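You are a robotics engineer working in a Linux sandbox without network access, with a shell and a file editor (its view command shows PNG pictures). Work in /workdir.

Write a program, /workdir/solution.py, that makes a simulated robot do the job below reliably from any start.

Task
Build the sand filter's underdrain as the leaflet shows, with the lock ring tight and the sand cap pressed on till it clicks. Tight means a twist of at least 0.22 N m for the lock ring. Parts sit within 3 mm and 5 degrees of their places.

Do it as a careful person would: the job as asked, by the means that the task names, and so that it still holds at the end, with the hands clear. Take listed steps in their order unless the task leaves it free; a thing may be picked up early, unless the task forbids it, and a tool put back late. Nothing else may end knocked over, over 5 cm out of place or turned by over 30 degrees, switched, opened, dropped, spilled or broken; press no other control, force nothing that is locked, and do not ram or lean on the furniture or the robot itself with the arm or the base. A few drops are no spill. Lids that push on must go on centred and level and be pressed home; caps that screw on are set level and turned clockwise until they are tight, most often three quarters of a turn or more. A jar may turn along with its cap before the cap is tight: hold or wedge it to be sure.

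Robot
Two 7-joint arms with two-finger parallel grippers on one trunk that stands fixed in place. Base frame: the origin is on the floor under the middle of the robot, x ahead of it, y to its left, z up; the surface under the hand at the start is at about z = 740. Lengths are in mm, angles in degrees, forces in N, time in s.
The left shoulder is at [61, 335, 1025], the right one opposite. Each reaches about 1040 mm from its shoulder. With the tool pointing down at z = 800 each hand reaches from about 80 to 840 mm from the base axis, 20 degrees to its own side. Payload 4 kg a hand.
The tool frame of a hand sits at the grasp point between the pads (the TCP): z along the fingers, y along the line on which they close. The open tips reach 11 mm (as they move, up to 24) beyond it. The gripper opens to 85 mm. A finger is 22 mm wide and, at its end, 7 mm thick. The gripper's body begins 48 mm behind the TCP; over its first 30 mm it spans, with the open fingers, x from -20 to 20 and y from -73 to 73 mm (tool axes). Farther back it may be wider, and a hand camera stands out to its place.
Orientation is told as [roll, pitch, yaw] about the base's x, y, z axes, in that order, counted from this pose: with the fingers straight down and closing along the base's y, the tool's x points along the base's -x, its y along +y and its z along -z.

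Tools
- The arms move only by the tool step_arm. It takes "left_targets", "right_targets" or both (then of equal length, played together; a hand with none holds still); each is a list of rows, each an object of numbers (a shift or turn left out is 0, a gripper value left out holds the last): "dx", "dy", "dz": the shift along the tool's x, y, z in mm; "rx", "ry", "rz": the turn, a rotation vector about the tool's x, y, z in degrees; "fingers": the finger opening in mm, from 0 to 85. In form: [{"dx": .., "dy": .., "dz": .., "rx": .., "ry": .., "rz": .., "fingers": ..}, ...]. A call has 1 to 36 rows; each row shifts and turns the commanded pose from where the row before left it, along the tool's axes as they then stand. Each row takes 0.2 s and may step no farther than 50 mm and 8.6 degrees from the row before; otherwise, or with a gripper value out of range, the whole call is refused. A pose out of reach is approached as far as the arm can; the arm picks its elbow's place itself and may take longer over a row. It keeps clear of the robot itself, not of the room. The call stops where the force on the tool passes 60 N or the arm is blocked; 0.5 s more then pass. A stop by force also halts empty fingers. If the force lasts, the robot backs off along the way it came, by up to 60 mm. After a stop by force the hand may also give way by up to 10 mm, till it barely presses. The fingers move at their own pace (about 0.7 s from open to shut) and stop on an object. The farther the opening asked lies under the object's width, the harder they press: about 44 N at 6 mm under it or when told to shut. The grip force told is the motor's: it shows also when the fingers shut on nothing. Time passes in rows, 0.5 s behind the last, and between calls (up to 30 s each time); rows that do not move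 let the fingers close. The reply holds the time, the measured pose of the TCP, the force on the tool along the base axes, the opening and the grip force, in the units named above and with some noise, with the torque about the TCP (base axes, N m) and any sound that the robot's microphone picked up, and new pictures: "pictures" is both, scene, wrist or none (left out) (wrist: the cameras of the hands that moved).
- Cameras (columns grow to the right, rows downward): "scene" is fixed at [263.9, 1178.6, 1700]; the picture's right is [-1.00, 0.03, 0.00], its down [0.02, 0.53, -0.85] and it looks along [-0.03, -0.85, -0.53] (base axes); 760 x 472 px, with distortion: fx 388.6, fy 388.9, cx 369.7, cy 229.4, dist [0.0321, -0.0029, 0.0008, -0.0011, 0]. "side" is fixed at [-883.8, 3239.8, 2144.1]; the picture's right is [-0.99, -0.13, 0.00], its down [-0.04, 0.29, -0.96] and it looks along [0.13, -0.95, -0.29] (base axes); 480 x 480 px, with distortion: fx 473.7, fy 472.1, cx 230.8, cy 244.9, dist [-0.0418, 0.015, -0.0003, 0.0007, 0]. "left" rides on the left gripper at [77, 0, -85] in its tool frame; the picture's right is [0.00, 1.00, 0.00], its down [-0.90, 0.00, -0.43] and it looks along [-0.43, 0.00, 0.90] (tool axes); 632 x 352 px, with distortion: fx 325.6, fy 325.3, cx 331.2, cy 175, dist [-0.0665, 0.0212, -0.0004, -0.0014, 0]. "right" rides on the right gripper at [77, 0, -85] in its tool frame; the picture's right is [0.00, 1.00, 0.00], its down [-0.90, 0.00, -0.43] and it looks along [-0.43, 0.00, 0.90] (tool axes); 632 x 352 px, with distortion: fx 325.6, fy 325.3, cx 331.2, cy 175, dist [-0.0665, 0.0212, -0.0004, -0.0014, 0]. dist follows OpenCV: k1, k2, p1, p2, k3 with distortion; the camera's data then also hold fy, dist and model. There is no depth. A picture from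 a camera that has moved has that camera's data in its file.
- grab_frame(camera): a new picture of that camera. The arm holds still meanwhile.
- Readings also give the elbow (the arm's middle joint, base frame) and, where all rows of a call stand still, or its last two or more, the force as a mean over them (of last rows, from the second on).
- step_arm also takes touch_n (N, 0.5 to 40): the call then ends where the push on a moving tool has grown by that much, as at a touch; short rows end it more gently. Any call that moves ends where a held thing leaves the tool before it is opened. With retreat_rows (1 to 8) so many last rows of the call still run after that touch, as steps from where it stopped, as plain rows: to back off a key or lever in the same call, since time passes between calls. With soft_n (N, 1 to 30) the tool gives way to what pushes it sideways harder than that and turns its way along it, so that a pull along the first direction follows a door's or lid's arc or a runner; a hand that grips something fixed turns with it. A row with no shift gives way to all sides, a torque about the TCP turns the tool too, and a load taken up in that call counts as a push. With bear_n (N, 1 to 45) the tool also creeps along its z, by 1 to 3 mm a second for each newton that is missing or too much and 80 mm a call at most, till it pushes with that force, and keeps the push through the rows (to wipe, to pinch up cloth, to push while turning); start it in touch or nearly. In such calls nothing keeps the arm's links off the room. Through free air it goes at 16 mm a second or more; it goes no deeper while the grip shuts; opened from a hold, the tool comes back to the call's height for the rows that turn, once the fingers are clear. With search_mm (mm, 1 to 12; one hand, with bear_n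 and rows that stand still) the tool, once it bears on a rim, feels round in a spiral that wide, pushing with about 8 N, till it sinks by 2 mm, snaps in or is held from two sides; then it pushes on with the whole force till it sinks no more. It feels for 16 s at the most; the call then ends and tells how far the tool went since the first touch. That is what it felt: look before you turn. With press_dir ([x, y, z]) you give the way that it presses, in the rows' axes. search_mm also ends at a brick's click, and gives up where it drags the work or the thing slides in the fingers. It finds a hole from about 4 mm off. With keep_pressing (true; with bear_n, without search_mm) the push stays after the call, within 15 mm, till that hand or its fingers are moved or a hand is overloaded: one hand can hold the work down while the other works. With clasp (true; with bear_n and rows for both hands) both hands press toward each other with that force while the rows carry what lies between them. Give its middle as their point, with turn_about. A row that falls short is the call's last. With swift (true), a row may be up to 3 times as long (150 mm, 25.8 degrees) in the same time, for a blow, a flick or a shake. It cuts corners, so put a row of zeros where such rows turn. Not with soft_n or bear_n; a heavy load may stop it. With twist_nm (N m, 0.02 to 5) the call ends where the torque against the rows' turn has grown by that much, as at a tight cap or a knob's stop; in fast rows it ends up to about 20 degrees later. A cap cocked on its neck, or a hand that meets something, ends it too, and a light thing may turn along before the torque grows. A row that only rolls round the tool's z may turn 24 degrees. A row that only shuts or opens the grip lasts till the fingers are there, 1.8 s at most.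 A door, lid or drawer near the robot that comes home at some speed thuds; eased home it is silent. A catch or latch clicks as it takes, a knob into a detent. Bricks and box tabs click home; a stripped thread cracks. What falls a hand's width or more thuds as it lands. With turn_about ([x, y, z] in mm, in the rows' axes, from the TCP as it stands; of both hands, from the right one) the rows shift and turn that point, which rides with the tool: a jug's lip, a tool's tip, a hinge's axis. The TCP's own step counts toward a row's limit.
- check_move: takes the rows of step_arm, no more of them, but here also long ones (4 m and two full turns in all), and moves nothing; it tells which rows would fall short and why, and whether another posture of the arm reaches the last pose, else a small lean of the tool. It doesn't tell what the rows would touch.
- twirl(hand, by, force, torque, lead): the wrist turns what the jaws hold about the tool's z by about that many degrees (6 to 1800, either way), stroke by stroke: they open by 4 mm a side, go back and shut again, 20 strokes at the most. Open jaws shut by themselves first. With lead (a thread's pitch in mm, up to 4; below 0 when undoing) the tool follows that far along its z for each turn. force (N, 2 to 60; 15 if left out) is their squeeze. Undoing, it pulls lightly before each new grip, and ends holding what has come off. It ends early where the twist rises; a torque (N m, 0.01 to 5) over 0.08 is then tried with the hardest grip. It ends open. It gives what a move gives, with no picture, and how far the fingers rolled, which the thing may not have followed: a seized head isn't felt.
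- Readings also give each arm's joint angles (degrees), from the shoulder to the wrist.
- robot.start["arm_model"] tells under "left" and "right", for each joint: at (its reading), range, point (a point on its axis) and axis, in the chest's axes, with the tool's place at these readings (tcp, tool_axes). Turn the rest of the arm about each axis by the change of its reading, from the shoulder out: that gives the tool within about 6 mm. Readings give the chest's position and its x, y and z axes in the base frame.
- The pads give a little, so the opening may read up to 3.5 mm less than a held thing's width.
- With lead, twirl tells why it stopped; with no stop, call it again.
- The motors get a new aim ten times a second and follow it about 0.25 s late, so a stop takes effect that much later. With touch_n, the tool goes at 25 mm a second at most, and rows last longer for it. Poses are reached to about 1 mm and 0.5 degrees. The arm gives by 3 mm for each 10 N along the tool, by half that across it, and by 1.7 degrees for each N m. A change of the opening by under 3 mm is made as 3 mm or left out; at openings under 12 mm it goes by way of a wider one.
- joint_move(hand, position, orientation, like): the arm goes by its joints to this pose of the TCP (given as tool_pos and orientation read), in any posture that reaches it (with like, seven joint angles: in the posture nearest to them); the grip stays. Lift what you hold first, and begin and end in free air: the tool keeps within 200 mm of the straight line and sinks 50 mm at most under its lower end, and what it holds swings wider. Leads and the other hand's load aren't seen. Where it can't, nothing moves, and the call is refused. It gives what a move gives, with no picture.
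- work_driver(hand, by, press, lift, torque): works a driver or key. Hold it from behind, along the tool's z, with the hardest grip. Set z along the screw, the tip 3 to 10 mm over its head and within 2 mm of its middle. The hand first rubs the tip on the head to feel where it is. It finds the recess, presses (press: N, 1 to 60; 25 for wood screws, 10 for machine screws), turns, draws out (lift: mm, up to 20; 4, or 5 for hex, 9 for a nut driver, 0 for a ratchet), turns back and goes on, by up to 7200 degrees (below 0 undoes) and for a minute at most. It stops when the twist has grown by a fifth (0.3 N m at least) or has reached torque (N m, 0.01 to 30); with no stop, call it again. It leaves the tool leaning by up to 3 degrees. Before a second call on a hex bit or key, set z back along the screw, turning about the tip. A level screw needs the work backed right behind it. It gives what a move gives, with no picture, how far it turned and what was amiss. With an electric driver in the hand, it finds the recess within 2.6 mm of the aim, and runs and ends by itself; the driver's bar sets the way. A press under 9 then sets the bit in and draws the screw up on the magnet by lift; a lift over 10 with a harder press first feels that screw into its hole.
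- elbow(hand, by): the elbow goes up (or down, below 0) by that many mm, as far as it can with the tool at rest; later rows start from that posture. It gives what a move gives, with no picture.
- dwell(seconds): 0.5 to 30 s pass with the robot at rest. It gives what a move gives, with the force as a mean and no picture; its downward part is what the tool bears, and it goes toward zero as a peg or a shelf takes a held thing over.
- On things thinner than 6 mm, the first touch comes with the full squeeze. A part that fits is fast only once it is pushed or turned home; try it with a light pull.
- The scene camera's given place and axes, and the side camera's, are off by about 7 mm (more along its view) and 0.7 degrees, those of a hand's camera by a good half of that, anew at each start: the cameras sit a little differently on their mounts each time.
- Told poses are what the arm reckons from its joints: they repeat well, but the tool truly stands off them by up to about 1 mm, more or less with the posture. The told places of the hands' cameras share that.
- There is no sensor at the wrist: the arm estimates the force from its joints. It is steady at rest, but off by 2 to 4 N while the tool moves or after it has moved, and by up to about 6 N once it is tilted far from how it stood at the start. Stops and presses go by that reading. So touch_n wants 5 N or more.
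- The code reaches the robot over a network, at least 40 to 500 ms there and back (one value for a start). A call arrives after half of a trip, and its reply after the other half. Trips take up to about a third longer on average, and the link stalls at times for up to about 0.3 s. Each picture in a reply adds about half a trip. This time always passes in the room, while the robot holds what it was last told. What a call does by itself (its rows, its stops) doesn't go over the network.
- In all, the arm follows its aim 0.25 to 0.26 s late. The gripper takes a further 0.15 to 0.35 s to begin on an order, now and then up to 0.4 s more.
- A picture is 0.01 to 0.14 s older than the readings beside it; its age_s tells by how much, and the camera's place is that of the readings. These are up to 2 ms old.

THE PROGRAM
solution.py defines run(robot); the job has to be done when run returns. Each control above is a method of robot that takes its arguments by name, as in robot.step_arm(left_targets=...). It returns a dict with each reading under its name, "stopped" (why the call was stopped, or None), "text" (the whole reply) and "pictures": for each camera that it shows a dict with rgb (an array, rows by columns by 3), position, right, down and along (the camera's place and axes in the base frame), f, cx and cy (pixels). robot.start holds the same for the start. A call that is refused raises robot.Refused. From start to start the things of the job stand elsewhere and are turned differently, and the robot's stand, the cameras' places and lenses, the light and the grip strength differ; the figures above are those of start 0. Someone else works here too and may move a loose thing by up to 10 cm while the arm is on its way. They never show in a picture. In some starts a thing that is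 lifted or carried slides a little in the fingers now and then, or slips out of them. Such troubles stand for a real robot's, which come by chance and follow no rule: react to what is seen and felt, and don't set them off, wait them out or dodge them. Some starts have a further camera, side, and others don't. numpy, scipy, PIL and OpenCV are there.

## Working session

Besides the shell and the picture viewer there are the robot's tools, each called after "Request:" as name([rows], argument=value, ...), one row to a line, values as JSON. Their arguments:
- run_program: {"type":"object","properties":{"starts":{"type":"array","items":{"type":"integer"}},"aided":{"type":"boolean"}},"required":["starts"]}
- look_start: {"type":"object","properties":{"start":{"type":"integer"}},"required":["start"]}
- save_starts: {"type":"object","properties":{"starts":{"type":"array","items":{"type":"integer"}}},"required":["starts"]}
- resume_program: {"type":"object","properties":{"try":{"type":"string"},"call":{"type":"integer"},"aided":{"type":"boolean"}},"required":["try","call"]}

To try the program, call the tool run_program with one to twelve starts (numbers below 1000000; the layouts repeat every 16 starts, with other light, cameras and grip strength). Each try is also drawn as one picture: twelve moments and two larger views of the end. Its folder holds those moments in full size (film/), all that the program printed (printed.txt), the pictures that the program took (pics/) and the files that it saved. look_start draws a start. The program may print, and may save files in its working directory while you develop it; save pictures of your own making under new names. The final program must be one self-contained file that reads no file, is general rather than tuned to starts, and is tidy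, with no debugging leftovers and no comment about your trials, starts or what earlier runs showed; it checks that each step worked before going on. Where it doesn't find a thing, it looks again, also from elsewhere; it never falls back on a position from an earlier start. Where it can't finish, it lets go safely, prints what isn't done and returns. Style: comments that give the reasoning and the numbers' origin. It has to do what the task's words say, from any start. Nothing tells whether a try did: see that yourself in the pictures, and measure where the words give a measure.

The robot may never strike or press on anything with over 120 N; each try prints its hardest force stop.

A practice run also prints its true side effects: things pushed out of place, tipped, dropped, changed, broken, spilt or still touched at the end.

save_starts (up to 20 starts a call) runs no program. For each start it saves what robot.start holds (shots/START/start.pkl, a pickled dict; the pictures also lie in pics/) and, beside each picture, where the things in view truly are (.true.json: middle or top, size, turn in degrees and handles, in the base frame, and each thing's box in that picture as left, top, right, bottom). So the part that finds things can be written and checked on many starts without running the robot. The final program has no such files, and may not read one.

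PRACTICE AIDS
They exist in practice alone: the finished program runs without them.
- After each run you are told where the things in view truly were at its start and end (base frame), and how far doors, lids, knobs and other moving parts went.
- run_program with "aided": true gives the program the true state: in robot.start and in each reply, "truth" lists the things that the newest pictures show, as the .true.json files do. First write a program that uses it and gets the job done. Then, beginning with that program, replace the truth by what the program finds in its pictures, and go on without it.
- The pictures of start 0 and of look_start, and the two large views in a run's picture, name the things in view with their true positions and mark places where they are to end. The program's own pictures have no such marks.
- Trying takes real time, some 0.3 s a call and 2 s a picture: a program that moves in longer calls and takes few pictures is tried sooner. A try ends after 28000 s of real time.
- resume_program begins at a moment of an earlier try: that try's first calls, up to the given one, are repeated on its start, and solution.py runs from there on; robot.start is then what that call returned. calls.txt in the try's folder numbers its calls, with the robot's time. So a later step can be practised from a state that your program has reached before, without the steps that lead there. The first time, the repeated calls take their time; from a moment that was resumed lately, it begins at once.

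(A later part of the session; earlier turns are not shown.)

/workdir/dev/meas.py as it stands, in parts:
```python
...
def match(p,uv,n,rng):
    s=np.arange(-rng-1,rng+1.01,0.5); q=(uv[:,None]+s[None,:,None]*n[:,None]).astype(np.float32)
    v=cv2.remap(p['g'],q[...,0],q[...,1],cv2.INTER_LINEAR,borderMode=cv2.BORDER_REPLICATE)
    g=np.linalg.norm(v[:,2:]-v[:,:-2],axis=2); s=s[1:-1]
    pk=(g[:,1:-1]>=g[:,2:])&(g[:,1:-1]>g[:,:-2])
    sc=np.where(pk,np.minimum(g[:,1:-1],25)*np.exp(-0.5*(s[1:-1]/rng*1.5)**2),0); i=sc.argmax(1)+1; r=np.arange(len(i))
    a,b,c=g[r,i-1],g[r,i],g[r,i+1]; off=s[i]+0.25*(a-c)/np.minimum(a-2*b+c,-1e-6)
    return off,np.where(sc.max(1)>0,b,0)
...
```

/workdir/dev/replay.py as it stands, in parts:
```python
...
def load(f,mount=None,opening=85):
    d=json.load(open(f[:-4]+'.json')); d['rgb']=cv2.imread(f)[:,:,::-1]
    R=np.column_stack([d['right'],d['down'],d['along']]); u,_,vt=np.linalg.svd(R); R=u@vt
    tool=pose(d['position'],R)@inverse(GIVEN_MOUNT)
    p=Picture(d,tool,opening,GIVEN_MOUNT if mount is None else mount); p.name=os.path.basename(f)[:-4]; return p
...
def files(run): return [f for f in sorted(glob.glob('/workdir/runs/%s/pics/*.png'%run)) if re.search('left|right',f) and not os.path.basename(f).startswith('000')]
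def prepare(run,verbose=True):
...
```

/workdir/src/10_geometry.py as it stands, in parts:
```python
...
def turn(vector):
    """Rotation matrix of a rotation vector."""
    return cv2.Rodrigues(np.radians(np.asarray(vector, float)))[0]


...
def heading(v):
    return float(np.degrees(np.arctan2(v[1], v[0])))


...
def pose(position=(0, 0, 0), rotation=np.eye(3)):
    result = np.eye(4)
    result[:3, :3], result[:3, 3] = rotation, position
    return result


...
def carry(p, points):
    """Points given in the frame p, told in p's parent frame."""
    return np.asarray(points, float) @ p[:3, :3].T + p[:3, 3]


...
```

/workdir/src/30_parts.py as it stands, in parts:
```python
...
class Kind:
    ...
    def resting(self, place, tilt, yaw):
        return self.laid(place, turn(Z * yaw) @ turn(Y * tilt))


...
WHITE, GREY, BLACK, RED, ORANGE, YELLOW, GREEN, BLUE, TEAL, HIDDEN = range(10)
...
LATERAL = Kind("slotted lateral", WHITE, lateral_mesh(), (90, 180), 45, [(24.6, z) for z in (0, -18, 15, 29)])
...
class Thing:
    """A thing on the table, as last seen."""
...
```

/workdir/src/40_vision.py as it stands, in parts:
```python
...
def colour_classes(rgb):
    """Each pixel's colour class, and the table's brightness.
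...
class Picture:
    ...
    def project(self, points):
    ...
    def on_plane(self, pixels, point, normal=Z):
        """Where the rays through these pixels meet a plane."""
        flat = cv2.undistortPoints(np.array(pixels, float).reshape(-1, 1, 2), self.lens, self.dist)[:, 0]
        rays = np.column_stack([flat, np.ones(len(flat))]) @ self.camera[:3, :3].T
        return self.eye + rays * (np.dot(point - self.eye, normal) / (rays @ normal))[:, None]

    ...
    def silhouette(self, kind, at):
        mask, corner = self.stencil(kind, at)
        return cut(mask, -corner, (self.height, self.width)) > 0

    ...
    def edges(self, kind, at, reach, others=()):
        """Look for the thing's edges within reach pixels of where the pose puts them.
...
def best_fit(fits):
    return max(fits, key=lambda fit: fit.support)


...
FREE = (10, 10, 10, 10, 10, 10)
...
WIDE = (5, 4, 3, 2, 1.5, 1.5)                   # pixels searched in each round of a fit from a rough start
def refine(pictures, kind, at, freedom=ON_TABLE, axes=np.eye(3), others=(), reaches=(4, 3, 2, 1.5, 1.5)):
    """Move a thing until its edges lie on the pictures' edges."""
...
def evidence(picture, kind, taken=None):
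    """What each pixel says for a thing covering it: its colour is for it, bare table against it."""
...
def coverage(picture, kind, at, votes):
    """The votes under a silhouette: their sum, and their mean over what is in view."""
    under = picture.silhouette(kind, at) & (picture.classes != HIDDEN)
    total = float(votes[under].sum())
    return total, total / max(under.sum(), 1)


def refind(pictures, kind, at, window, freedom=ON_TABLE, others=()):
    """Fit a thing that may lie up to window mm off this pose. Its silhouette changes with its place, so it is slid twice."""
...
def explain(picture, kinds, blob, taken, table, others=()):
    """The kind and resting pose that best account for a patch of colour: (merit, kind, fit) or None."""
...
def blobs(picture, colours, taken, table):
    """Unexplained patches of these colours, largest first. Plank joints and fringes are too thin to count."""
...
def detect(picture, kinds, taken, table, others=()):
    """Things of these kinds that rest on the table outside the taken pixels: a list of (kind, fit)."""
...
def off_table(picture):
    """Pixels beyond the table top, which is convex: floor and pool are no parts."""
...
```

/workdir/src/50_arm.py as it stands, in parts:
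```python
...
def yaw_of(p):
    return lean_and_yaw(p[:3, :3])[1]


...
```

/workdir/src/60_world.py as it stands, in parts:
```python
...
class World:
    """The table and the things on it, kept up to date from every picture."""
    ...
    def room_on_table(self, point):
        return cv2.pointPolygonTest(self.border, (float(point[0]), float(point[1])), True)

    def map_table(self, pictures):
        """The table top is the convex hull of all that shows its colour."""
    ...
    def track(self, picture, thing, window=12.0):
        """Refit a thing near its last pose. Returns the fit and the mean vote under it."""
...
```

View /tmp/a.png

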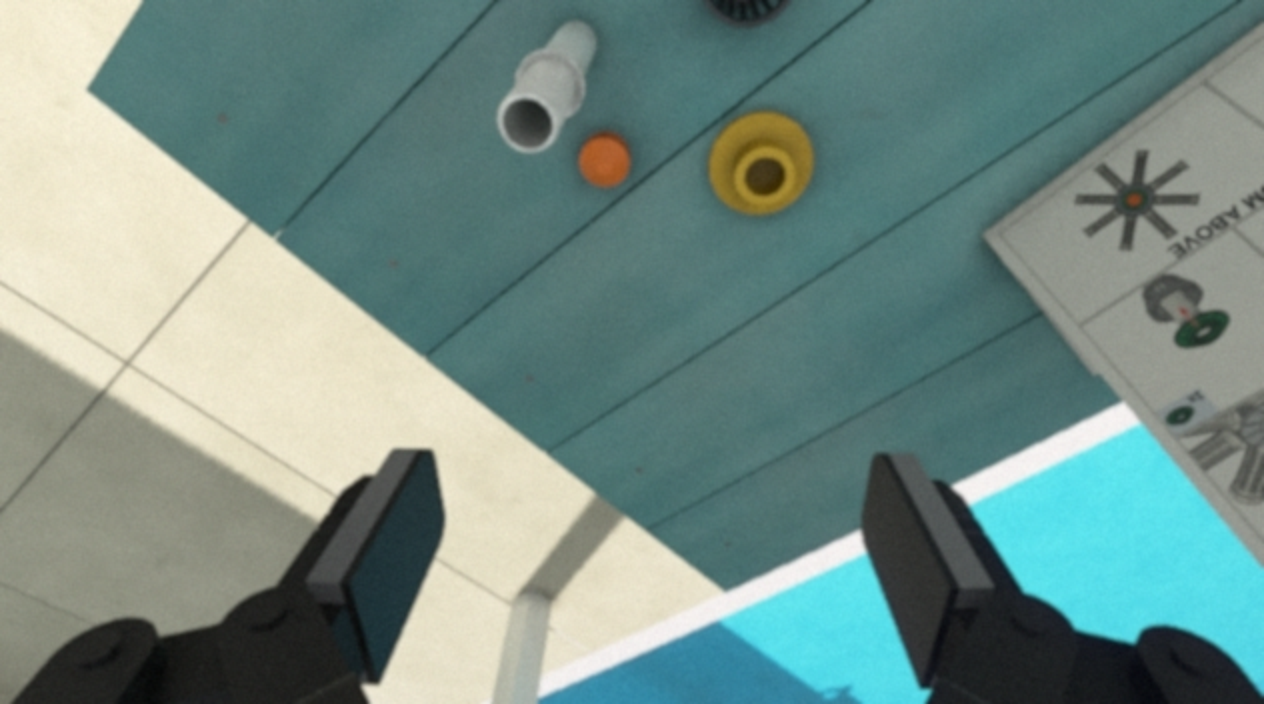

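```bash
cd /workdir && export OMP_NUM_THREADS=1 OPENBLAS_NUM_THREADS=1; cat > /tmp/t.py <<'EOF'
import sys; sys.path.insert(0,'/workdir/dev')
from replay import *
fs=files('072_start434')
p=load('/workdir/runs/072_start434/pics/030_right.png')
pal={TEAL:(0,128,128),WHITE:(255,255,255),GREY:(150,150,170),BLACK:(0,0,0),BLUE:(0,0,255),GREEN:(0,200,0),YELLOW:(255,255,0),ORANGE:(255,128,0),RED:(255,0,0),HIDDEN:(255,0,255)}
im=np.zeros((*p.classes.shape,3),np.uint8)
for k,v in pal.items(): im[p.classes==k]=v
o=off_table(p); im2=np.asarray(p.data['rgb']).copy(); im2[o]//=3
w=World(); ev=[load(f) for f in fs[:12]]; w.map_table(ev); print(w.border)
for kind,fit in detect(p,[LATERAL],o,740):
    print(kind.name,fit.support,fit.share,carry(fit.pose,kind.middle), w.room_on_table(carry(fit.pose,kind.middle)))
    c,_=cv2.findContours(p.silhouette(kind,fit.pose).astype(np.uint8),0,1); cv2.drawContours(im2,c,-1,(255,0,0))
cv2.imwrite('/tmp/a.png',np.hstack([im,im2])[:,:,::-1])
EOF
python3 /tmp/t.py; sed -n 60,134p src/30_parts.py
```

```text
[[1287.66 -778.26]
 [1017.85  595.1 ]
 [1014.9   598.17]
 [ 770.89  597.88]
 [ 599.92  597.59]
 [ 480.87  596.7 ]
 [ 365.15  595.54]
 [ 342.08  595.17]
 [ 318.78  594.26]
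 [ 313.6   593.76]
 [ 303.66  573.57]
 [ 303.38  553.41]
 [ 301.76  317.41]
 [ 299.82   -7.29]
 [ 299.54  -56.73]
 [ 299.18 -628.94]
 [ 301.58 -667.56]
 [ 313.88 -692.08]
 [1104.4  -920.86]
 [1135.48 -926.72]
 [1159.01 -925.37]]
slotted lateral 0.6988228334106995 0.6025641025641025 [1014.06 -334.31  754.  ] 182.89120754264357
    def resting(self, place, tilt, yaw):
        return self.laid(place, turn(Z * yaw) @ turn(Y * tilt))


def round_mesh(*profile, sides=40):
    return Mesh(lathe(profile, sides))


WHITE, GREY, BLACK, RED, ORANGE, YELLOW, GREEN, BLUE, TEAL, HIDDEN = range(10)
HUB = Kind("filter hub", BLACK, hub_mesh(), (0, 180, 119), 45, [(32.5, 48)], tips=36)
LATERAL = Kind("slotted lateral", WHITE, lateral_mesh(), (90, 180), 45, [(24.6, z) for z in (0, -18, 15, 29)])
COVER = Kind("hub cover", GREY, round_mesh(
    (17.5, 0), (44.3, 0), (44.3, 3.2), (25.8, 5.5), (25.8, 13.5), (17.5, 13.5)),
    (0, 180), pinches=[(51.6, 11)], tips=6.3, seat=24.3)
SEAL = Kind("sealing ring", RED, round_mesh((17.5, 0), (25, 0), (25, 7.5), (17.5, 7.5)),
            (0, 90), pinches=[(11, 6.5)], tips=1.5, seat=38, aside=19.1)
LOCK = Kind("lock ring", BLUE, round_mesh((17.4, 0), (27.8, 0), (27.8, 16), (17.4, 16)),
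            (0, 90), pinches=[(55.6, 8)], tips=3, seat=46)
PIPE = Kind("standpipe", WHITE, round_mesh(
    (10, 0), (12, 0), (12.5, 1.5), (12.5, 112.4), (15.4, 112.4), (16.5, 113.6), (16.5, 116.4), (12.5, 116.4),
    (12.5, 173.6), (11.4, 175), (10, 175), sides=32),
    (0, 88, 180), pinches=[(25, z) for z in (90, 60, 140)], tips=132, seat=34)
BASKET = Kind("diffuser basket", BLACK, round_mesh(
    (13.1, 0), (19, 0), (19, 3), (27.5, 22), (28.8, 22), (28.8, 32), (25.8, 32), (25.8, 22), (16.5, 3), (13.1, 3)),
    (0, 180, 69, 90), pinches=[(57.2, 27), (57.2, 24)], tips=16, seat=149)
SHIELD = Kind("diffuser shield", GREEN, round_mesh(
    (13.3, 0), (29.2, 0), (29.2, 2.4), (17.6, 4), (17.6, 12), (13.3, 12)),
    (0, 180), pinches=[(35.4, 9), (58, 1)], tips=4.8, seat=181)
CAP = Kind("sand cap", ORANGE, round_mesh(
    (13, 0), (16.5, 0), (16.5, 16), (6.4, 22.8), (0, 22.8), (0, 14), (13, 14), sides=32),
    (0, 90, 146, 180), pinches=[(33, 8)], tips=3, seat=197.5)
HOLDER = Kind("pipe holder", YELLOW, round_mesh(
    (0, 0), (36, 0), (36, 5), (20, 5), (20, 26), (14, 26), (14, 5), (0, 5)), (0,))
LEAFLET = Kind("leaflet", WHITE, leaflet_mesh(), (0,), 360)
MOUTH = Kind("spigot's mouth", BLACK, Mesh(rod(14.05, 63.9, 64, 64)), (0,))
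PARTS = (HUB, LATERAL, COVER, SEAL, LOCK, PIPE, BASKET, SHIELD, CAP)      # in the leaflet's order


class Thing:
    """A thing on the table, as last seen."""

    def __init__(self, kind, at):
        self.kind, self.pose = kind, at
        self.built_in = False
        self.doubt = 0.0                        # how far it may lie from its pose

    @property
    def middle(self):
        return carry(self.pose, self.kind.middle)

    @property
    def axis(self):
        return self.pose[:3, 2]

    @property
    def cloud(self):
        return carry(self.pose, self.kind.cloud)

    @property
    def tilt(self):
        return angle_between(self.axis, Z)

    @property
    def yaw(self):
        return heading(self.axis if self.tilt > 20 else self.pose[:3, 0])

    def ready(self, table, angle=1.0, height=0.5):
        """Whether it rests on the table in its usual way."""
        return (abs(self.tilt - self.kind.tilts[0]) < angle
                and abs(carry(self.pose, self.kind.mesh.points)[:, 2].min() - table) < height)

    def settle(self, table):
        self.pose = self.kind.resting(np.append(self.middle[:2], table), self.kind.tilts[0], self.yaw)
```

View /tmp/a.png

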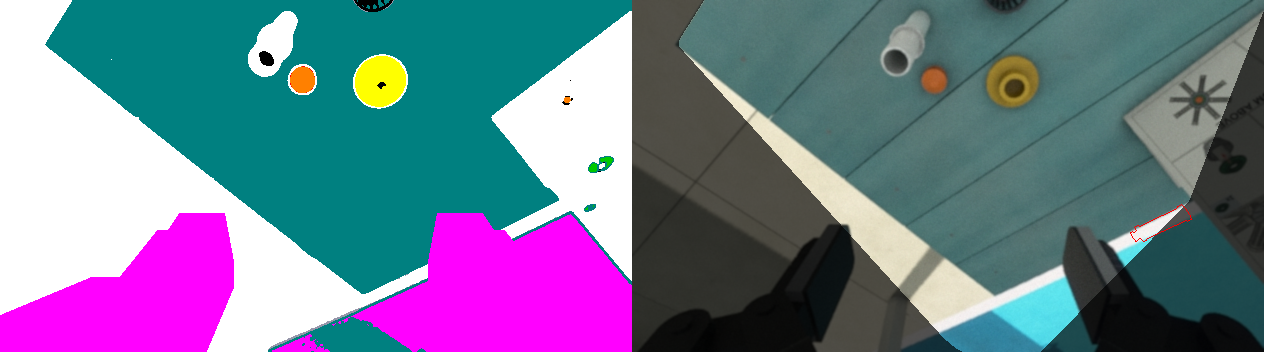

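```bash
cd /workdir && export OMP_NUM_THREADS=1 OPENBLAS_NUM_THREADS=1; nproc; cat > /tmp/t.py <<'EOF'
import sys; sys.path.insert(0,'/workdir/dev')
from replay import *
from multiprocessing import Pool
def ratios(rgb):
    lg = np.log(cv2.GaussianBlur(rgb.astype(np.float32), (0, 0), 0.9) + 6)
    red, blue, bright = lg[..., 0] - lg[..., 1], lg[..., 2] - lg[..., 1], lg[..., 1]
    table = (red < -0.17) & (red > -0.55) & (np.abs(blue) < 0.14) & (bright > 4.1)
    base = (-0.36, -0.02, 4.75)
    if table.sum() > 3000: base = np.median(red[table]), np.median(blue[table]), np.percentile(bright[table], 60)
    return red - base[0], blue - base[1], bright - base[2]
def one(run):
    fs=files(run); ev=[load(f) for f in fs[:12]]
    w=World(); w.map_table(ev); b=w.border
    rect=cv2.minAreaRect(b); 
    # teal pixels (opened) by whether they lie in the middle of the table or far out
    lo=[];out=[]
    for p in ev:
        r,bl,br=ratios(p.data['rgb']); teal=cv2.morphologyEx((p.classes==TEAL).astype(np.uint8),cv2.MORPH_OPEN,np.ones((7,7)))>0
        v,u=np.nonzero(teal); v,u=v[::7],u[::7]
        q=p.on_plane(np.column_stack([u,v]),Z*740)
        inside=(q[:,0]>380)&(q[:,0]<850)&(abs(q[:,1])<560)
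        outside=(q[:,0]>1150)|(abs(q[:,1])>680)|(q[:,0]<180)
        lo.append(np.column_stack([r[v,u],bl[v,u],br[v,u]])[inside]); out.append(np.column_stack([r[v,u],bl[v,u],br[v,u]])[outside])
    lo=np.vstack(lo); out=np.vstack(out)
    return '%s x %4d..%4d y %4d..%4d  in red q.01%% %.2f min %.2f | out n=%d %s'%(run,b[:,0].min(),b[:,0].max(),b[:,1].min(),b[:,1].max(),np.percentile(lo[:,0],0.01),lo[:,0].min(),len(out), '' if len(out)<20 else 'red %s blue %s br %s'%tuple(np.percentile(out[:,i],[1,50,99]) for i in range(3)))
runs=sorted(os.path.basename(d) for d in glob.glob('/workdir/runs/*') if re.match('0(65|69|72|44|45)_',os.path.basename(d)))
with Pool(4) as P: print('\n'.join(P.map(one,runs)))
EOF
python3 /tmp/t.py
```

```text
1
044_start300 x  245..1225 y -903.. 603  in red q.01% -0.14 min -0.17 | out n=1362 red [-0.54 -0.03  0.17] blue [-0.06 -0.    0.2 ] br [-0.2  -0.03  0.15]
044_start301 x  242.. 980 y -601.. 700  in red q.01% -0.19 min -0.27 | out n=1295 red [-0.02  0.04  0.17] blue [-0.04 -0.    0.02] br [-0.14  0.04  0.11]
044_start302 x  347..1078 y -606.. 697  in red q.01% -0.16 min -0.26 | out n=1014 red [-0.    0.04  0.17] blue [-0.04 -0.    0.02] br [-0.14  0.07  0.17]
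044_start303 x  294..1029 y -717.. 621  in red q.01% -0.14 min -0.18 | out n=1134 red [-0.07 -0.02  0.16] blue [-0.06 -0.01  0.01] br [-0.19 -0.02  0.15]
044_start304 x  341..1083 y -661.. 664  in red q.01% -0.16 min -0.21 | out n=0 
044_start305 x  390..1119 y -661.. 650  in red q.01% -0.16 min -0.19 | out n=0 
044_start306 x  293..1028 y -697.. 603  in red q.01% -0.16 min -0.22 | out n=495 red [-0.07 -0.01  0.17] blue [-0.06 -0.01  0.02] br [-0.11 -0.02  0.17]
044_start307 x  248.. 974 y -703.. 599  in red q.01% -0.12 min -0.20 | out n=1195 red [-0.09 -0.02  0.17] blue [-0.06 -0.    0.02] br [-0.17 -0.04  0.13]
044_start308 x  393..1129 y -556.. 760  in red q.01% -0.16 min -0.22 | out n=3628 red [-0.06 -0.    0.14] blue [-0.03  0.    0.03] br [-0.17  0.05  0.12]
044_start309 x  397..1121 y -607.. 703  in red q.01% -0.18 min -0.24 | out n=1408 red [-0.49  0.03  0.17] blue [-0.03 -0.    0.19] br [-0.11  0.03  0.14]
044_start310 x  298..1250 y -600..1025  in red q.01% -0.15 min -0.22 | out n=2459 red [-0.3   0.01  0.16] blue [-0.04 -0.01  0.02] br [-0.08  0.06  0.71]
044_start311 x  295..1311 y -1016.. 650  in red q.01% -0.15 min -0.18 | out n=502 red [-0.61 -0.53  0.13] blue [0.09 0.19 0.2 ] br [0.02 0.07 0.37]
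045_start101322 x  394..1226 y -896.. 547  in red q.01% -0.18 min -0.25 | out n=2545 red [-0.53 -0.02  0.14] blue [-0.05 -0.    0.19] br [-0.2  -0.02  0.14]
045_start312 x  290..1292 y -890.. 709  in red q.01% -0.17 min -0.25 | out n=1849 red [-0.56  0.02  0.16] blue [-0.04  0.    0.2 ] br [-0.14  0.05  0.14]
045_start313 x  344..1268 y -908.. 600  in red q.01% -0.18 min -0.28 | out n=1238 red [-0.55 -0.04  0.16] blue [-0.06 -0.    0.2 ] br [-0.18 -0.01  0.15]
045_start314 x  389..1129 y -769.. 555  in red q.01% -0.19 min -0.23 | out n=3155 red [-0.08 -0.01  0.14] blue [-0.05 -0.    0.02] br [-0.26 -0.06  0.06]
045_start315 x  346..1235 y -888.. 653  in red q.01% -0.16 min -0.21 | out n=166 red [-0.55 -0.51 -0.25] blue [0.16 0.19 0.2 ] br [0.1  0.13 0.17]
045_start4316 x  240.. 976 y -705.. 612  in red q.01% -0.12 min -0.16 | out n=1391 red [-0.06 -0.    0.17] blue [-0.05 -0.01  0.01] br [-0.17 -0.01  0.17]
045_start5317 x  392..1113 y -612.. 704  in red q.01% -0.17 min -0.26 | out n=1277 red [-0.01  0.04  0.17] blue [-0.04 -0.    0.02] br [-0.13  0.03  0.13]
045_start611323 x  342..1086 y -653.. 648  in red q.01% -0.16 min -0.18 | out n=40 red [-0.55 -0.51 -0.48] blue [0.18 0.19 0.21] br [0.09 0.13 0.15]
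045_start6318 x  342..1073 y -613.. 712  in red q.01% -0.18 min -0.23 | out n=1292 red [-0.05  0.03  0.17] blue [-0.04 -0.    0.02] br [-0.21  0.03  0.09]
045_start7319 x  286..1034 y -661.. 656  in red q.01% -0.15 min -0.17 | out n=0 
045_start81320 x  296..1027 y -611.. 702  in red q.01% -0.19 min -0.28 | out n=1186 red [-0.02  0.03  0.17] blue [-0.04 -0.    0.02] br [-0.12  0.04  0.15]
045_start91321 x  339..1277 y -908.. 607  in red q.01% -0.16 min -0.22 | out n=1170 red [-0.57 -0.03  0.16] blue [-0.06 -0.    0.19] br [-0.12 -0.01  0.15]
065_start400 x  345..1086 y -655.. 651  in red q.01% -0.16 min -0.23 | out n=0 
065_start401 x  393..1124 y -656.. 662  in red q.01% -0.19 min -0.24 | out n=0 
065_start402 x  294..1022 y -695.. 601  in red q.01% -0.16 min -0.21 | out n=792 red [-0.06 -0.01  0.17] blue [-0.06 -0.01  0.01] br [-0.2  -0.03  0.13]
065_start403 x  245.. 977 y -711.. 600  in red q.01% -0.16 min -0.21 | out n=1348 red [-0.08 -0.02  0.16] blue [-0.06 -0.    0.02] br [-0.25 -0.04  0.11]
065_start404 x  392..1307 y -961.. 752  in red q.01% -0.14 min -0.19 | out n=3603 red [-0.58 -0.    0.15] blue [-0.03  0.    0.2 ] br [-0.14  0.05  0.12]
065_start405 x  393..1108 y -598.. 700  in red q.01% -0.18 min -0.23 | out n=1007 red [-0.01  0.04  0.17] blue [-0.03 -0.    0.02] br [-0.11  0.05  0.13]
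065_start406 x  298..1231 y -882.. 698  in red q.01% -0.14 min -0.18 | out n=1244 red [-0.55  0.04  0.17] blue [-0.04 -0.    0.2 ] br [-0.1   0.06  0.15]
065_start407 x  289..1028 y -654.. 646  in red q.01% -0.16 min -0.24 | out n=0 
065_start408 x  294..1020 y -600.. 706  in red q.01% -0.19 min -0.25 | out n=1729 red [-0.03  0.03  0.17] blue [-0.04 -0.    0.02] br [-0.17  0.02  0.11]
065_start409 x  345..1301 y -942.. 602  in red q.01% -0.17 min -0.30 | out n=1370 red [-0.58 -0.04  0.17] blue [-0.05  0.    0.2 ] br [-0.15 -0.01  0.21]
065_start410 x  389..1112 y -745.. 546  in red q.01% -0.18 min -0.24 | out n=2519 red [-0.07 -0.01  0.15] blue [-0.05 -0.    0.02] br [-0.2  -0.02  0.09]
065_start411 x  343..1080 y -664.. 647  in red q.01% -0.15 min -0.18 | out n=49 red [-0.53 -0.5  -0.42] blue [0.18 0.19 0.2 ] br [0.11 0.13 0.15]
069_start412 x  235.. 979 y -720.. 601  in red q.01% -0.15 min -0.19 | out n=1897 red [-0.08 -0.02  0.15] blue [-0.05 -0.    0.01] br [-0.23 -0.03  0.12]
069_start413 x  243.. 976 y -604.. 705  in red q.01% -0.17 min -0.32 | out n=1709 red [-0.03  0.03  0.16] blue [-0.03 -0.    0.02] br [-0.14  0.04  0.1 ]
069_start414 x  345..1234 y -876.. 708  in red q.01% -0.17 min -0.24 | out n=1815 red [-0.5   0.02  0.16] blue [-0.03 -0.    0.19] br [-0.17  0.03  0.14]
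069_start415 x  287..1025 y -700.. 605  in red q.01% -0.13 min -0.19 | out n=871 red [-0.06 -0.01  0.17] blue [-0.06 -0.    0.02] br [-0.23 -0.05  0.12]
069_start416 x  343..1077 y -652.. 656  in red q.01% -0.15 min -0.22 | out n=17 
069_start417 x  391..1139 y -667.. 661  in red q.01% -0.17 min -0.24 | out n=0 
069_start418 x  296..1023 y -703.. 606  in red q.01% -0.15 min -0.21 | out n=825 red [-0.07 -0.02  0.17] blue [-0.05 -0.01  0.01] br [-0.16 -0.02  0.15]
069_start419 x  244..1277 y -937.. 598  in red q.01% -0.13 min -0.15 | out n=1726 red [-0.56 -0.03  0.16] blue [-0.06 -0.    0.2 ] br [-0.2  -0.04  0.15]
069_start420 x  396..1118 y -549.. 749  in red q.01% -0.14 min -0.18 | out n=3274 red [-0.06 -0.    0.15] blue [-0.03  0.    0.03] br [-0.16  0.04  0.11]
069_start421 x  391..1124 y -612.. 706  in red q.01% -0.17 min -0.23 | out n=1221 red [-0.03  0.03  0.16] blue [-0.03 -0.    0.02] br [-0.18  0.05  0.12]
069_start422 x  286..1038 y -623.. 697  in red q.01% -0.16 min -0.18 | out n=1277 red [-0.01  0.04  0.17] blue [-0.04 -0.    0.02] br [-0.14  0.03  0.1 ]
069_start423 x  291..1268 y -915.. 646  in red q.01% -0.15 min -0.19 | out n=404 red [-0.6  -0.54  0.06] blue [0.1  0.19 0.2 ] br [0.06 0.11 0.34]
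072_start424 x  296..1025 y -606.. 696  in red q.01% -0.18 min -0.33 | out n=1148 red [-0.01  0.04  0.17] blue [-0.04 -0.    0.02] br [-0.09  0.05  0.12]
072_start425 x  346..1077 y -700.. 603  in red q.01% -0.18 min -0.24 | out n=875 red [-0.09 -0.01  0.16] blue [-0.05 -0.01  0.03] br [-0.17 -0.01  0.15]
072_start426 x  393..1134 y -764.. 566  in red q.01% -0.18 min -0.23 | out n=2922 red [-0.08 -0.01  0.13] blue [-0.04 -0.    0.02] br [-0.22 -0.03  0.05]
072_start427 x  342..1073 y -649.. 665  in red q.01% -0.18 min -0.22 | out n=0 
072_start428 x  240.. 979 y -703.. 608  in red q.01% -0.15 min -0.19 | out n=1189 red [-0.07 -0.02  0.17] blue [-0.06 -0.    0.02] br [-0.21 -0.03  0.12]
072_start429 x  245.. 976 y -598.. 700  in red q.01% -0.18 min -0.28 | out n=1278 red [-0.02  0.04  0.17] blue [-0.04 -0.    0.02] br [-0.16  0.05  0.12]
072_start430 x  346..1311 y -879.. 709  in red q.01% -0.15 min -0.22 | out n=2103 red [-0.54  0.02  0.16] blue [-0.04  0.    0.2 ] br [-0.32 -0.08  0.33]
072_start431 x  295..1022 y -702.. 607  in red q.01% -0.14 min -0.20 | out n=1178 red [-0.07 -0.01  0.15] blue [-0.06 -0.    0.02] br [-0.26 -0.07  0.06]
072_start432 x  345..1210 y -880.. 647  in red q.01% -0.15 min -0.25 | out n=49 red [-0.54 -0.51 -0.47] blue [0.17 0.18 0.19] br [0.1  0.13 0.15]
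072_start433 x  392..1122 y -651.. 658  in red q.01% -0.19 min -0.27 | out n=0 
072_start434 x  299..1287 y -926.. 598  in red q.01% -0.17 min -0.22 | out n=1162 red [-0.56 -0.03  0.16] blue [-0.05  0.    0.2 ] br [-0.16 -0.02  0.15]
072_start435 x  245..1220 y -906.. 601  in red q.01% -0.15 min -0.20 | out n=1445 red [-0.57 -0.03  0.16] blue [-0.06 -0.    0.2 ] br [-0.18 -0.03  0.15]
```

```bash
cd /workdir && export OMP_NUM_THREADS=1 OPENBLAS_NUM_THREADS=1; cat > /tmp/t2.py <<'EOF'
import sys; sys.path.insert(0,'/workdir/dev')
from replay import *
def ratios(rgb):
    lg = np.log(cv2.GaussianBlur(rgb.astype(np.float32), (0, 0), 0.9) + 6)
    red, blue, bright = lg[..., 0] - lg[..., 1], lg[..., 2] - lg[..., 1], lg[..., 1]
    table = (red < -0.17) & (red > -0.55) & (np.abs(blue) < 0.14) & (bright > 4.1)
    base = (-0.36, -0.02, 4.75)
    if table.sum() > 3000: base = np.median(red[table]), np.median(blue[table]), np.percentile(bright[table], 60)
    return red - base[0], blue - base[1], bright - base[2]
res=[]
for run in ['072_start424','072_start429','072_start431','069_start413','065_start409','072_start433']:
    for f in files(run)[24:]:
        rgb=cv2.imread(f)[:,:,::-1]; c,_=colour_classes(rgb.astype(np.float32)); r,b,br=ratios(rgb)
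        m=(c==TEAL)&(r<-0.3); res.append((int(m.sum()),f,m))
res.sort(key=lambda t:-t[0]); print([r[0] for r in res[:40]], np.median([r[0] for r in res]))
ims=[]
for n,f,m in res[:24:3]:
    im=cv2.imread(f); im[m]=(255,0,255); ims.append(im)
for f in files('044_start310')[:12]:
    p=load(f); w=World(); w.map_table([p])
    if w.border[:,1].max()>750:
        im=cv2.imread(f); im2=im.copy(); im2[p.classes==TEAL]=(0,0,255); ims+= [im,im2]
ims=ims[:10]+[ims[0]*0]*(10-len(ims))
cv2.imwrite('/tmp/a.png',np.vstack([np.hstack(ims[i:i+2]) for i in range(0,10,2)]))
EOF
python3 /tmp/t2.py
```

```text
[130, 112, 105, 81, 42, 39, 26, 22, 18, 15, 15, 14, 14, 13, 13, 12, 12, 10, 10, 9, 9, 9, 9, 8, 8, 7, 7, 7, 6, 6, 6, 5, 4, 4, 4, 4, 3, 3, 3, 3] 0.0
```

View /tmp/a.png

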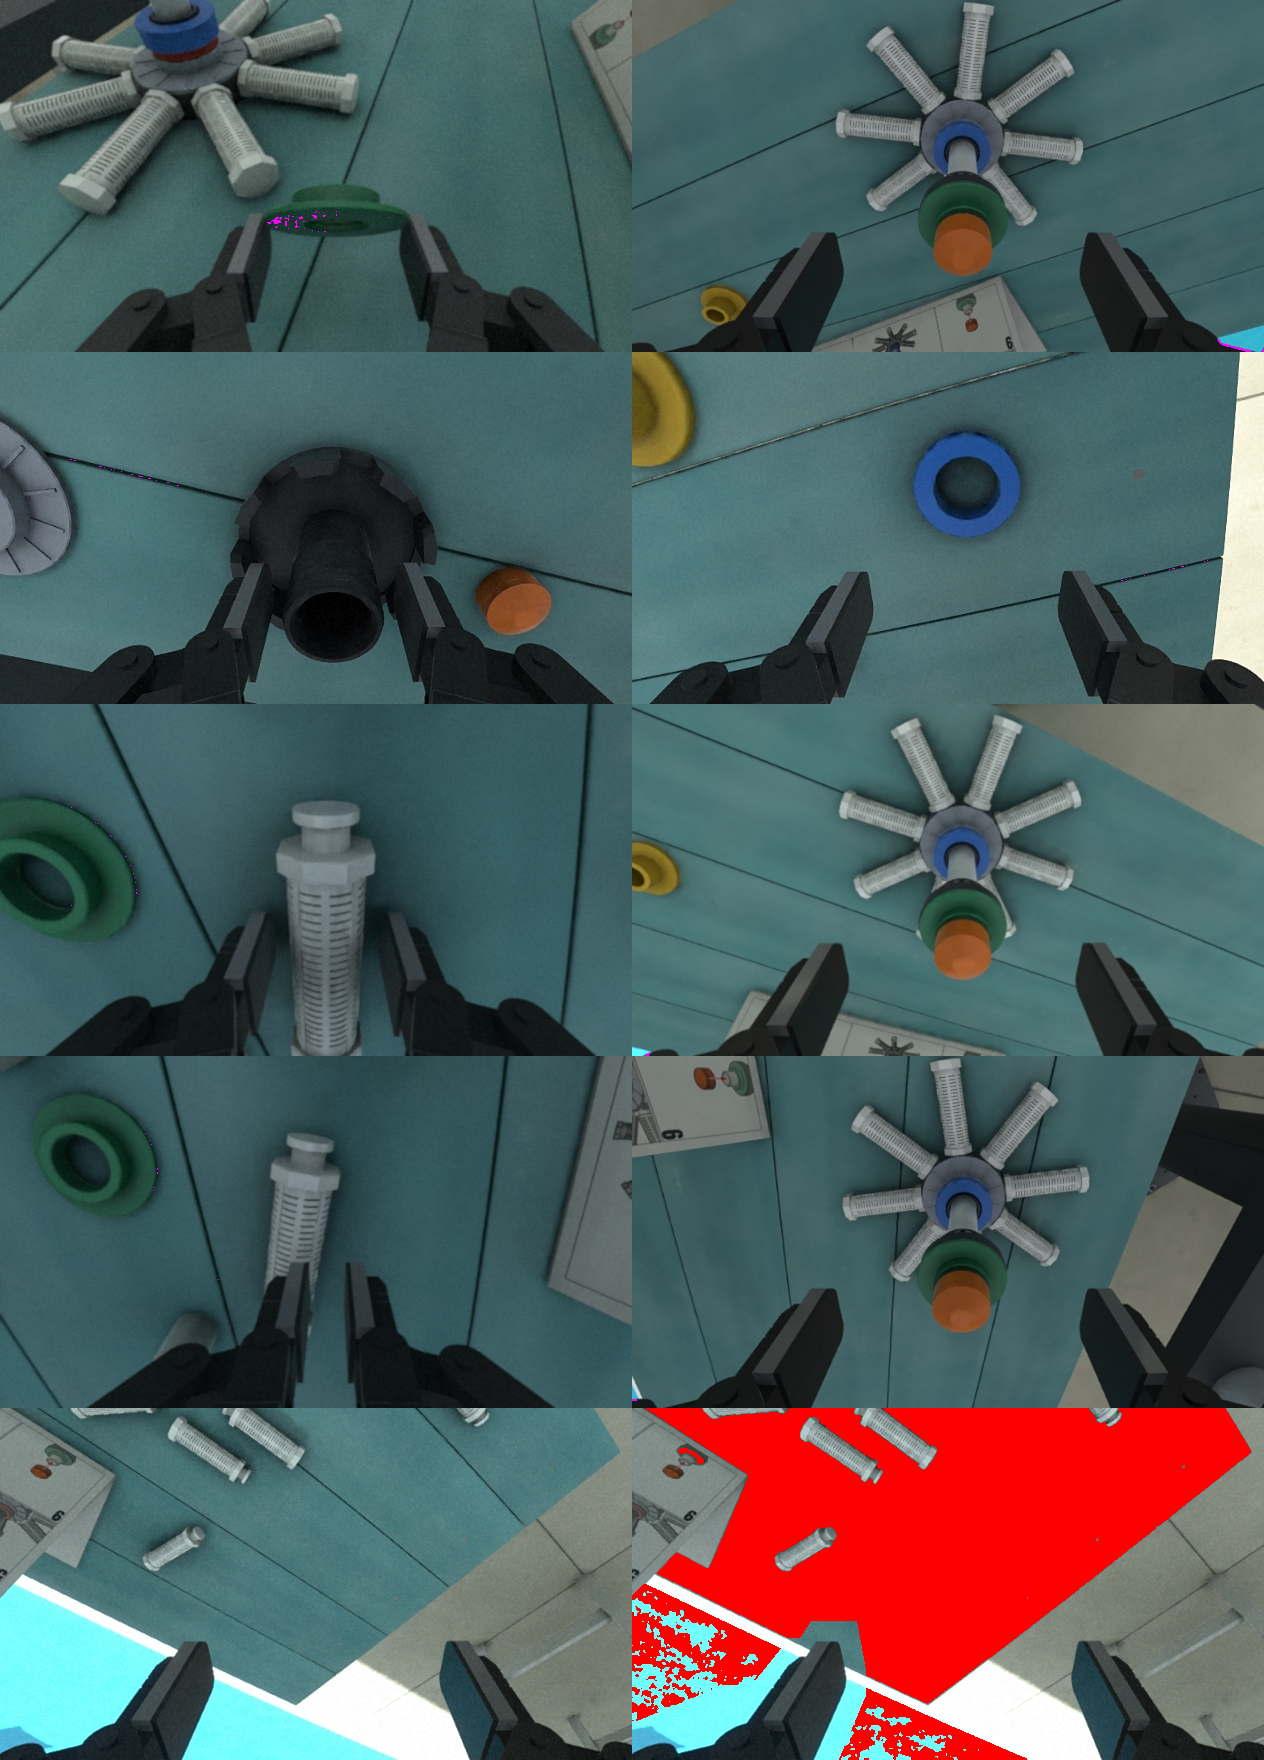

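```bash
cd /workdir && export OMP_NUM_THREADS=1 OPENBLAS_NUM_THREADS=1; cat > /tmp/t3.py <<'EOF'
import sys; sys.path.insert(0,'/workdir/dev')
from replay import *
w,arms,rest,pics=prepare('072_start434',False)
print(w.table, arms['left'].table, arms['right'].table)
for n in ('227_left','243_left','246_left','249_left','252_right'):
    s=n[4:]; p=load('/workdir/runs/072_start434/pics/%s.png'%n,arms[s].mount,40)
    print(n,p.tool[:3,3],yaw_of(p.tool), 'aimed at', (p.tool@pose((20,0,70)))[:3,3])
    for kind,fit in detect(p,[LATERAL],off_table(p),arms[s].table):
        t=Thing(kind,fit.pose); w.things=[t]; w.table=arms[s].table
        f,v=w.track(p,t)
        print('   ',t.middle,round(t.yaw),'sup %.2f share %.2f'%(fit.support,fit.share),'| track %.2f %.2f vote %.2f'%(f.support,f.share,v),carry(f.pose,kind.middle),round(heading(f.pose[:3,2])))
EOF
python3 /tmp/t3.py; sed -n 176,200p runs/072_start434/calls.txt | tr '\n' ';'
```

```text
741.141462044562 740.6893967826032 741.141462044562
227_left [526.39 249.28 837.23] -117.4104628173665 aimed at [535.96 266.82 767.22]
    [534.47 266.44 754.69] -118 sup 0.90 share 1.00 | track 0.89 1.00 vote 0.97 [534.5  266.44 754.69] -118
    [482.1  205.98 754.69] 111 sup 0.68 share 0.78 | track 0.92 0.74 vote 0.92 [481.08 205.53 754.69] 113
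243_left [514.02 -61.97 836.83] -60.310548491632694 aimed at [504.03 -44.57 766.85]
    [439.41 -51.46 754.69] -107 sup 0.86 share 1.00 | track 0.85 1.00 vote 0.95 [439.4  -51.46 754.69] -107
    [504.07 -43.91 754.69] -60 sup 0.85 share 1.00 | track 0.85 1.00 vote 0.97 [504.07 -43.92 754.69] -60
246_left [469.49 223.12 836.63] 117.01227619786367 aimed at [478.29 205.39 766.57]
    [418.87 101.17 754.69] 120 sup 0.99 share 0.45 | track 0.99 0.45 vote 0.97 [418.87 101.17 754.69] 120
    [557.18 390.81 754.69] -13 sup 0.94 share 0.37 | track 0.94 0.37 vote 0.91 [557.18 390.82 754.69] -13
249_left [469.57 223.38 836.81] 117.07418927302385 aimed at [478.44 205.67 766.76]
    [418.87 101.07 754.69] 120 sup 0.99 share 0.45 | track 0.99 0.45 vote 0.97 [418.87 101.07 754.69] 120
    [557.31 390.89 754.69] -13 sup 0.94 share 0.37 | track 0.94 0.37 vote 0.87 [557.21 390.57 754.69] -12
252_right [472.15 222.12 836.37] 113.61343874790347 aimed at [480.16 203.77 766.38]
    [420.89  99.6  755.14] 120 sup 1.00 share 0.44 | track 0.99 0.44 vote 0.99 [420.89  99.59 755.14] 120
    [558.99 389.25 755.14] -12 sup 0.88 share 0.33 | track 0.88 0.33 vote 0.93 [559.   389.3  755.14] -13
176 319.2 s step_arm;177 320.7 s step_arm;178 320.8 s grab_frame;179 328.2 s step_arm;180 328.2 s grab_frame;181 331.9 s step_arm;182 332.7 s step_arm;183 332.8 s grab_frame;184 334.0 s step_arm;185 334.7 s step_arm;186 337.1 s step_arm;187 338.6 s step_arm;188 338.6 s grab_frame;189 339.8 s step_arm;190 341.8 s step_arm;191 343.1 s step_arm;192 344.7 s step_arm;193 346.1 s step_arm;194 346.1 s grab_frame;195 353.5 s step_arm;196 353.5 s grab_frame;197 357.7 s step_arm;198 357.8 s grab_frame;199 359.2 s step_arm;200 359.9 s step_arm;
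```

```bash
cd /workdir && export OMP_NUM_THREADS=1 OPENBLAS_NUM_THREADS=1; cat > /tmp/t3.py <<'EOF'
import sys,pickle; sys.path.insert(0,'/workdir/dev')
from replay import *
if not os.path.exists('/tmp/m434.pkl'):
    w,arms,rest,pics=prepare('072_start434',False); pickle.dump({s:(a.mount,a.table) for s,a in arms.items()},open('/tmp/m434.pkl','wb'))
M=pickle.load(open('/tmp/m434.pkl','rb')); ims=[]
for n in ('227_left','230_left','246_left','249_left','252_right','254_right'):
    s=n[4:]; p=load('/workdir/runs/072_start434/pics/%s.png'%n,M[s][0],40); w=World(); w.table=M[s][1]
    at=(p.tool@pose((20,0,70)))[:3,3] if n[:3] not in('230','254') else p.tool[:3,3].copy(); at[2]=w.table
    t=Thing(LATERAL,LATERAL.resting(at,90,yaw_of(p.tool))); w.things=[t]
    f,v=w.track(p,t); print(n,t.middle,'track %.2f %.2f vote %.2f'%(f.support,f.share,v),carry(f.pose,LATERAL.middle),heading(f.pose[:3,2]))
    g=refine([p],LATERAL,f.pose,FREE,reaches=WIDE); print('   free',g.support,carry(g.pose,LATERAL.middle),Thing(LATERAL,g.pose).tilt)
    im=cv2.resize(np.asarray(p.data['rgb']),None,fx=2,fy=2,interpolation=cv2.INTER_CUBIC)
    e=p.edges(LATERAL,f.pose,2)
    for q in p.project(e.points): cv2.circle(im,tuple(int(x) for x in q*2+0.5),1,(255,0,0),-1)
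    ims.append(im[40:700,480:820])
cv2.imwrite('/tmp/a.png',np.hstack(ims)[:,:,::-1])
EOF
python3 /tmp/t3.py
```

```text
227_left [535.96 266.82 754.69] track 0.89 1.00 vote 0.97 [534.57 266.48 754.69] -117.51593726829178
   free 0.8998542571237282 [534.37 266.29 754.02] 89.74468729844062
230_left [534.48 266.17 754.69] track 0.95 0.95 vote 0.96 [534.59 266.26 754.69] -117.5906045874968
   free 0.9690946943111204 [534.36 265.91 753.97] 89.79297439890621
246_left [478.29 205.39 754.69] track 0.78 1.00 vote 0.90 [475.5  216.16 754.69] -66.0944870719223
   free 0.8830273877505478 [475.62 216.1  753.87] 92.11335824071045
249_left [478.44 205.67 754.69] track 0.79 1.00 vote 0.90 [475.58 216.04 754.69] -66.01121292539325
   free 0.8567845682121746 [475.85 215.81 754.47] 91.83621471323245
252_right [480.16 203.77 755.14] track 0.88 1.00 vote 0.98 [482.25 204.06 755.14] 113.78246562461872
   free 0.872676867360885 [482.35 203.85 755.88] 90.31153862443296
254_right [482.41 203.85 755.14] track 0.90 0.96 vote 0.97 [482.39 203.73 755.14] 113.73987072271663
   free 0.9081877537244811 [482.35 203.8  754.93] 90.00337100847997
```

View /tmp/a.png

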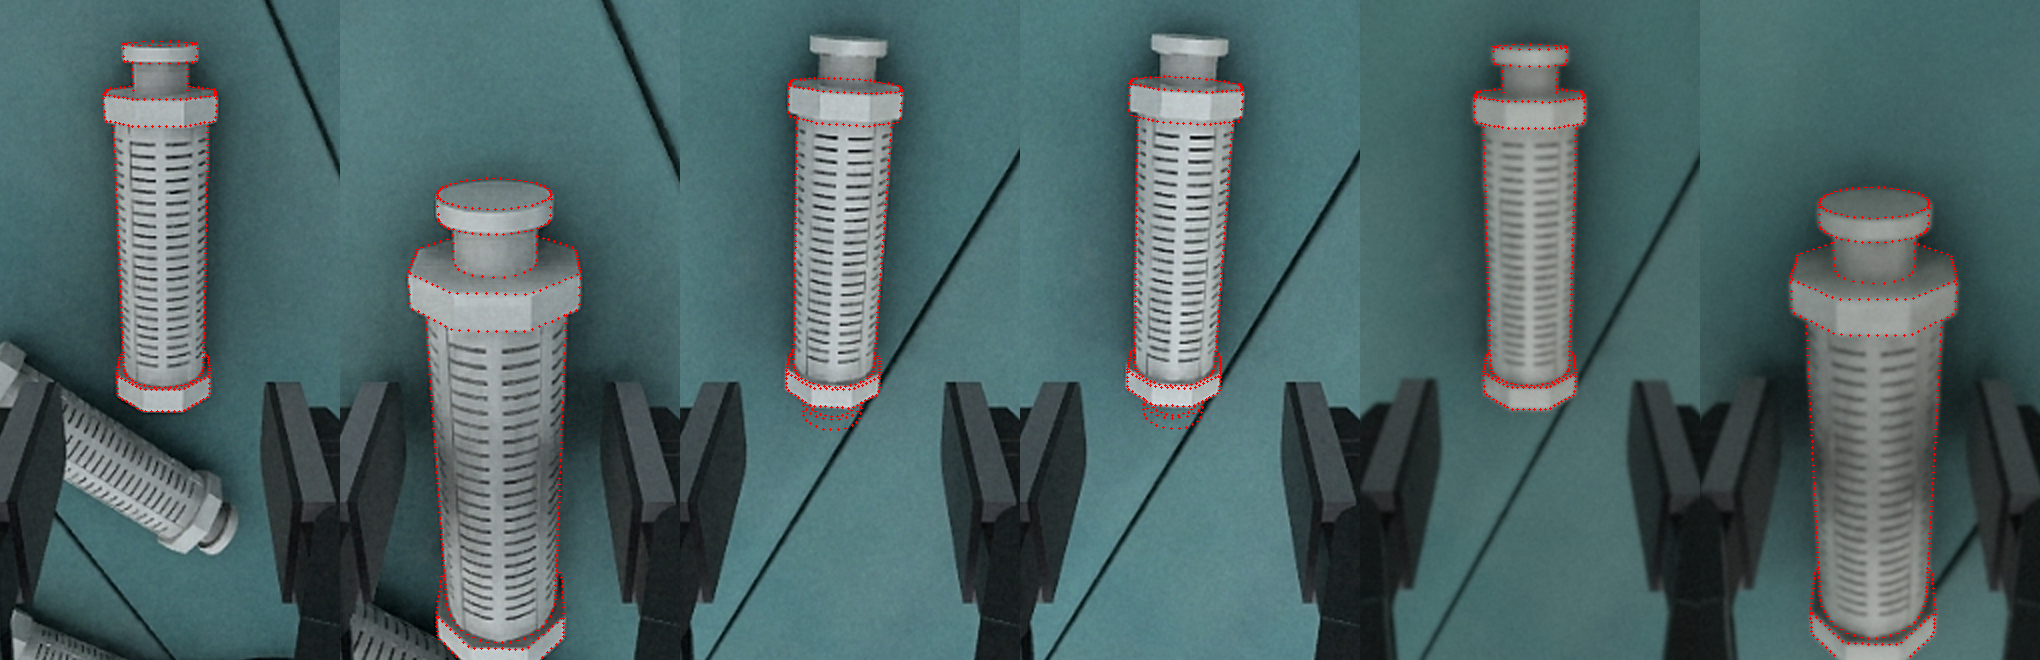

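```bash
cd /workdir && export OMP_NUM_THREADS=1 OPENBLAS_NUM_THREADS=1; cat > /tmp/t4.py <<'EOF'
import sys,pickle; sys.path.insert(0,'/workdir/dev')
from replay import *
M=pickle.load(open('/tmp/m434.pkl','rb'))
def d(tag,f,p): print('  ',tag,'sup %.2f'%f.support,carry(f.pose,LATERAL.middle),'%.1f'%heading(f.pose[:3,2]),'vote %.2f'%coverage(p,LATERAL,f.pose,evidence(p,LATERAL))[1])
for n in ('246_left','252_right'):
    s=n[4:]; p=load('/workdir/runs/072_start434/pics/%s.png'%n,M[s][0],40); table=M[s][1]
    at=(p.tool@pose((20,0,70)))[:3,3]; at[2]=table; print(n)
    t=LATERAL.resting(at,90,yaw_of(p.tool))
    a=refine([p],LATERAL,t,reaches=(3,2,1.5,1.5)); d('refine',a,p)
    b=refind([p],LATERAL,t,12); d('refind',b,p)
    f=best_fit([a,b]); turned=f.pose@pose(Z*11.6,turn(X*180))
    c=refine([p],LATERAL,turned); d('turned refine',c,p)
    e=refind([p],LATERAL,turned,12); d('turned refind',e,p)
    g=refine([p],LATERAL,best_fit([c,e]).pose@pose(Z*11.6,turn(X*180))); d('back',g,p)
    taken=off_table(p)
    for blob in blobs(p,(WHITE,GREY),taken,table):
        v,u=np.nonzero(blob); r=explain(p,[LATERAL],blob,taken,table)
        print('   blob',len(u),u.mean().round(),v.mean().round(),None if r is None else (r[2].support,carry(r[2].pose,LATERAL.middle),heading(r[2].pose[:3,2])))
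EOF
python3 /tmp/t4.py
```

```text
246_left
   refine sup 0.57 [478.62 205.08 754.69] 116.6 vote 0.84
   refind sup 0.63 [479.82 205.53 754.69] 115.2 vote 0.92
   turned refine sup 0.78 [475.5  216.16 754.69] -66.1 vote 0.90
   turned refind sup 0.56 [477.93 210.63 754.69] -66.0 vote 0.87
   back sup 0.88 [480.24 205.58 754.69] 113.7 vote 0.97
   blob 8228 320.0 130.0 None
   blob 6347 520.0 57.0 (np.float64(0.9924796732109132), array([418.87, 101.17, 754.69]), 119.59129328774635)
   blob 2341 75.0 278.0 (np.float64(0.9421420810420917), array([557.18, 390.81, 754.69]), -12.90684771085107)
252_right
   refine sup 0.41 [480.47 203.33 755.14] 113.6 vote 0.86
   refind sup 0.88 [482.25 204.06 755.14] 113.8 vote 0.98
   turned refine sup 0.75 [477.62 214.61 755.14] -66.2 vote 0.92
   turned refind sup 0.72 [477.83 214.12 755.14] -66.2 vote 0.92
   back sup 0.87 [482.26 204.05 755.14] 113.8 vote 0.98
   blob 8121 325.0 133.0 None
   blob 6047 519.0 55.0 (np.float64(0.9982673272744634), array([420.89,  99.6 , 755.14]), 119.70346940781897)
   blob 1832 89.0 286.0 (np.float64(0.8757881900298563), array([558.99, 389.25, 755.14]), -12.454673658300115)
```

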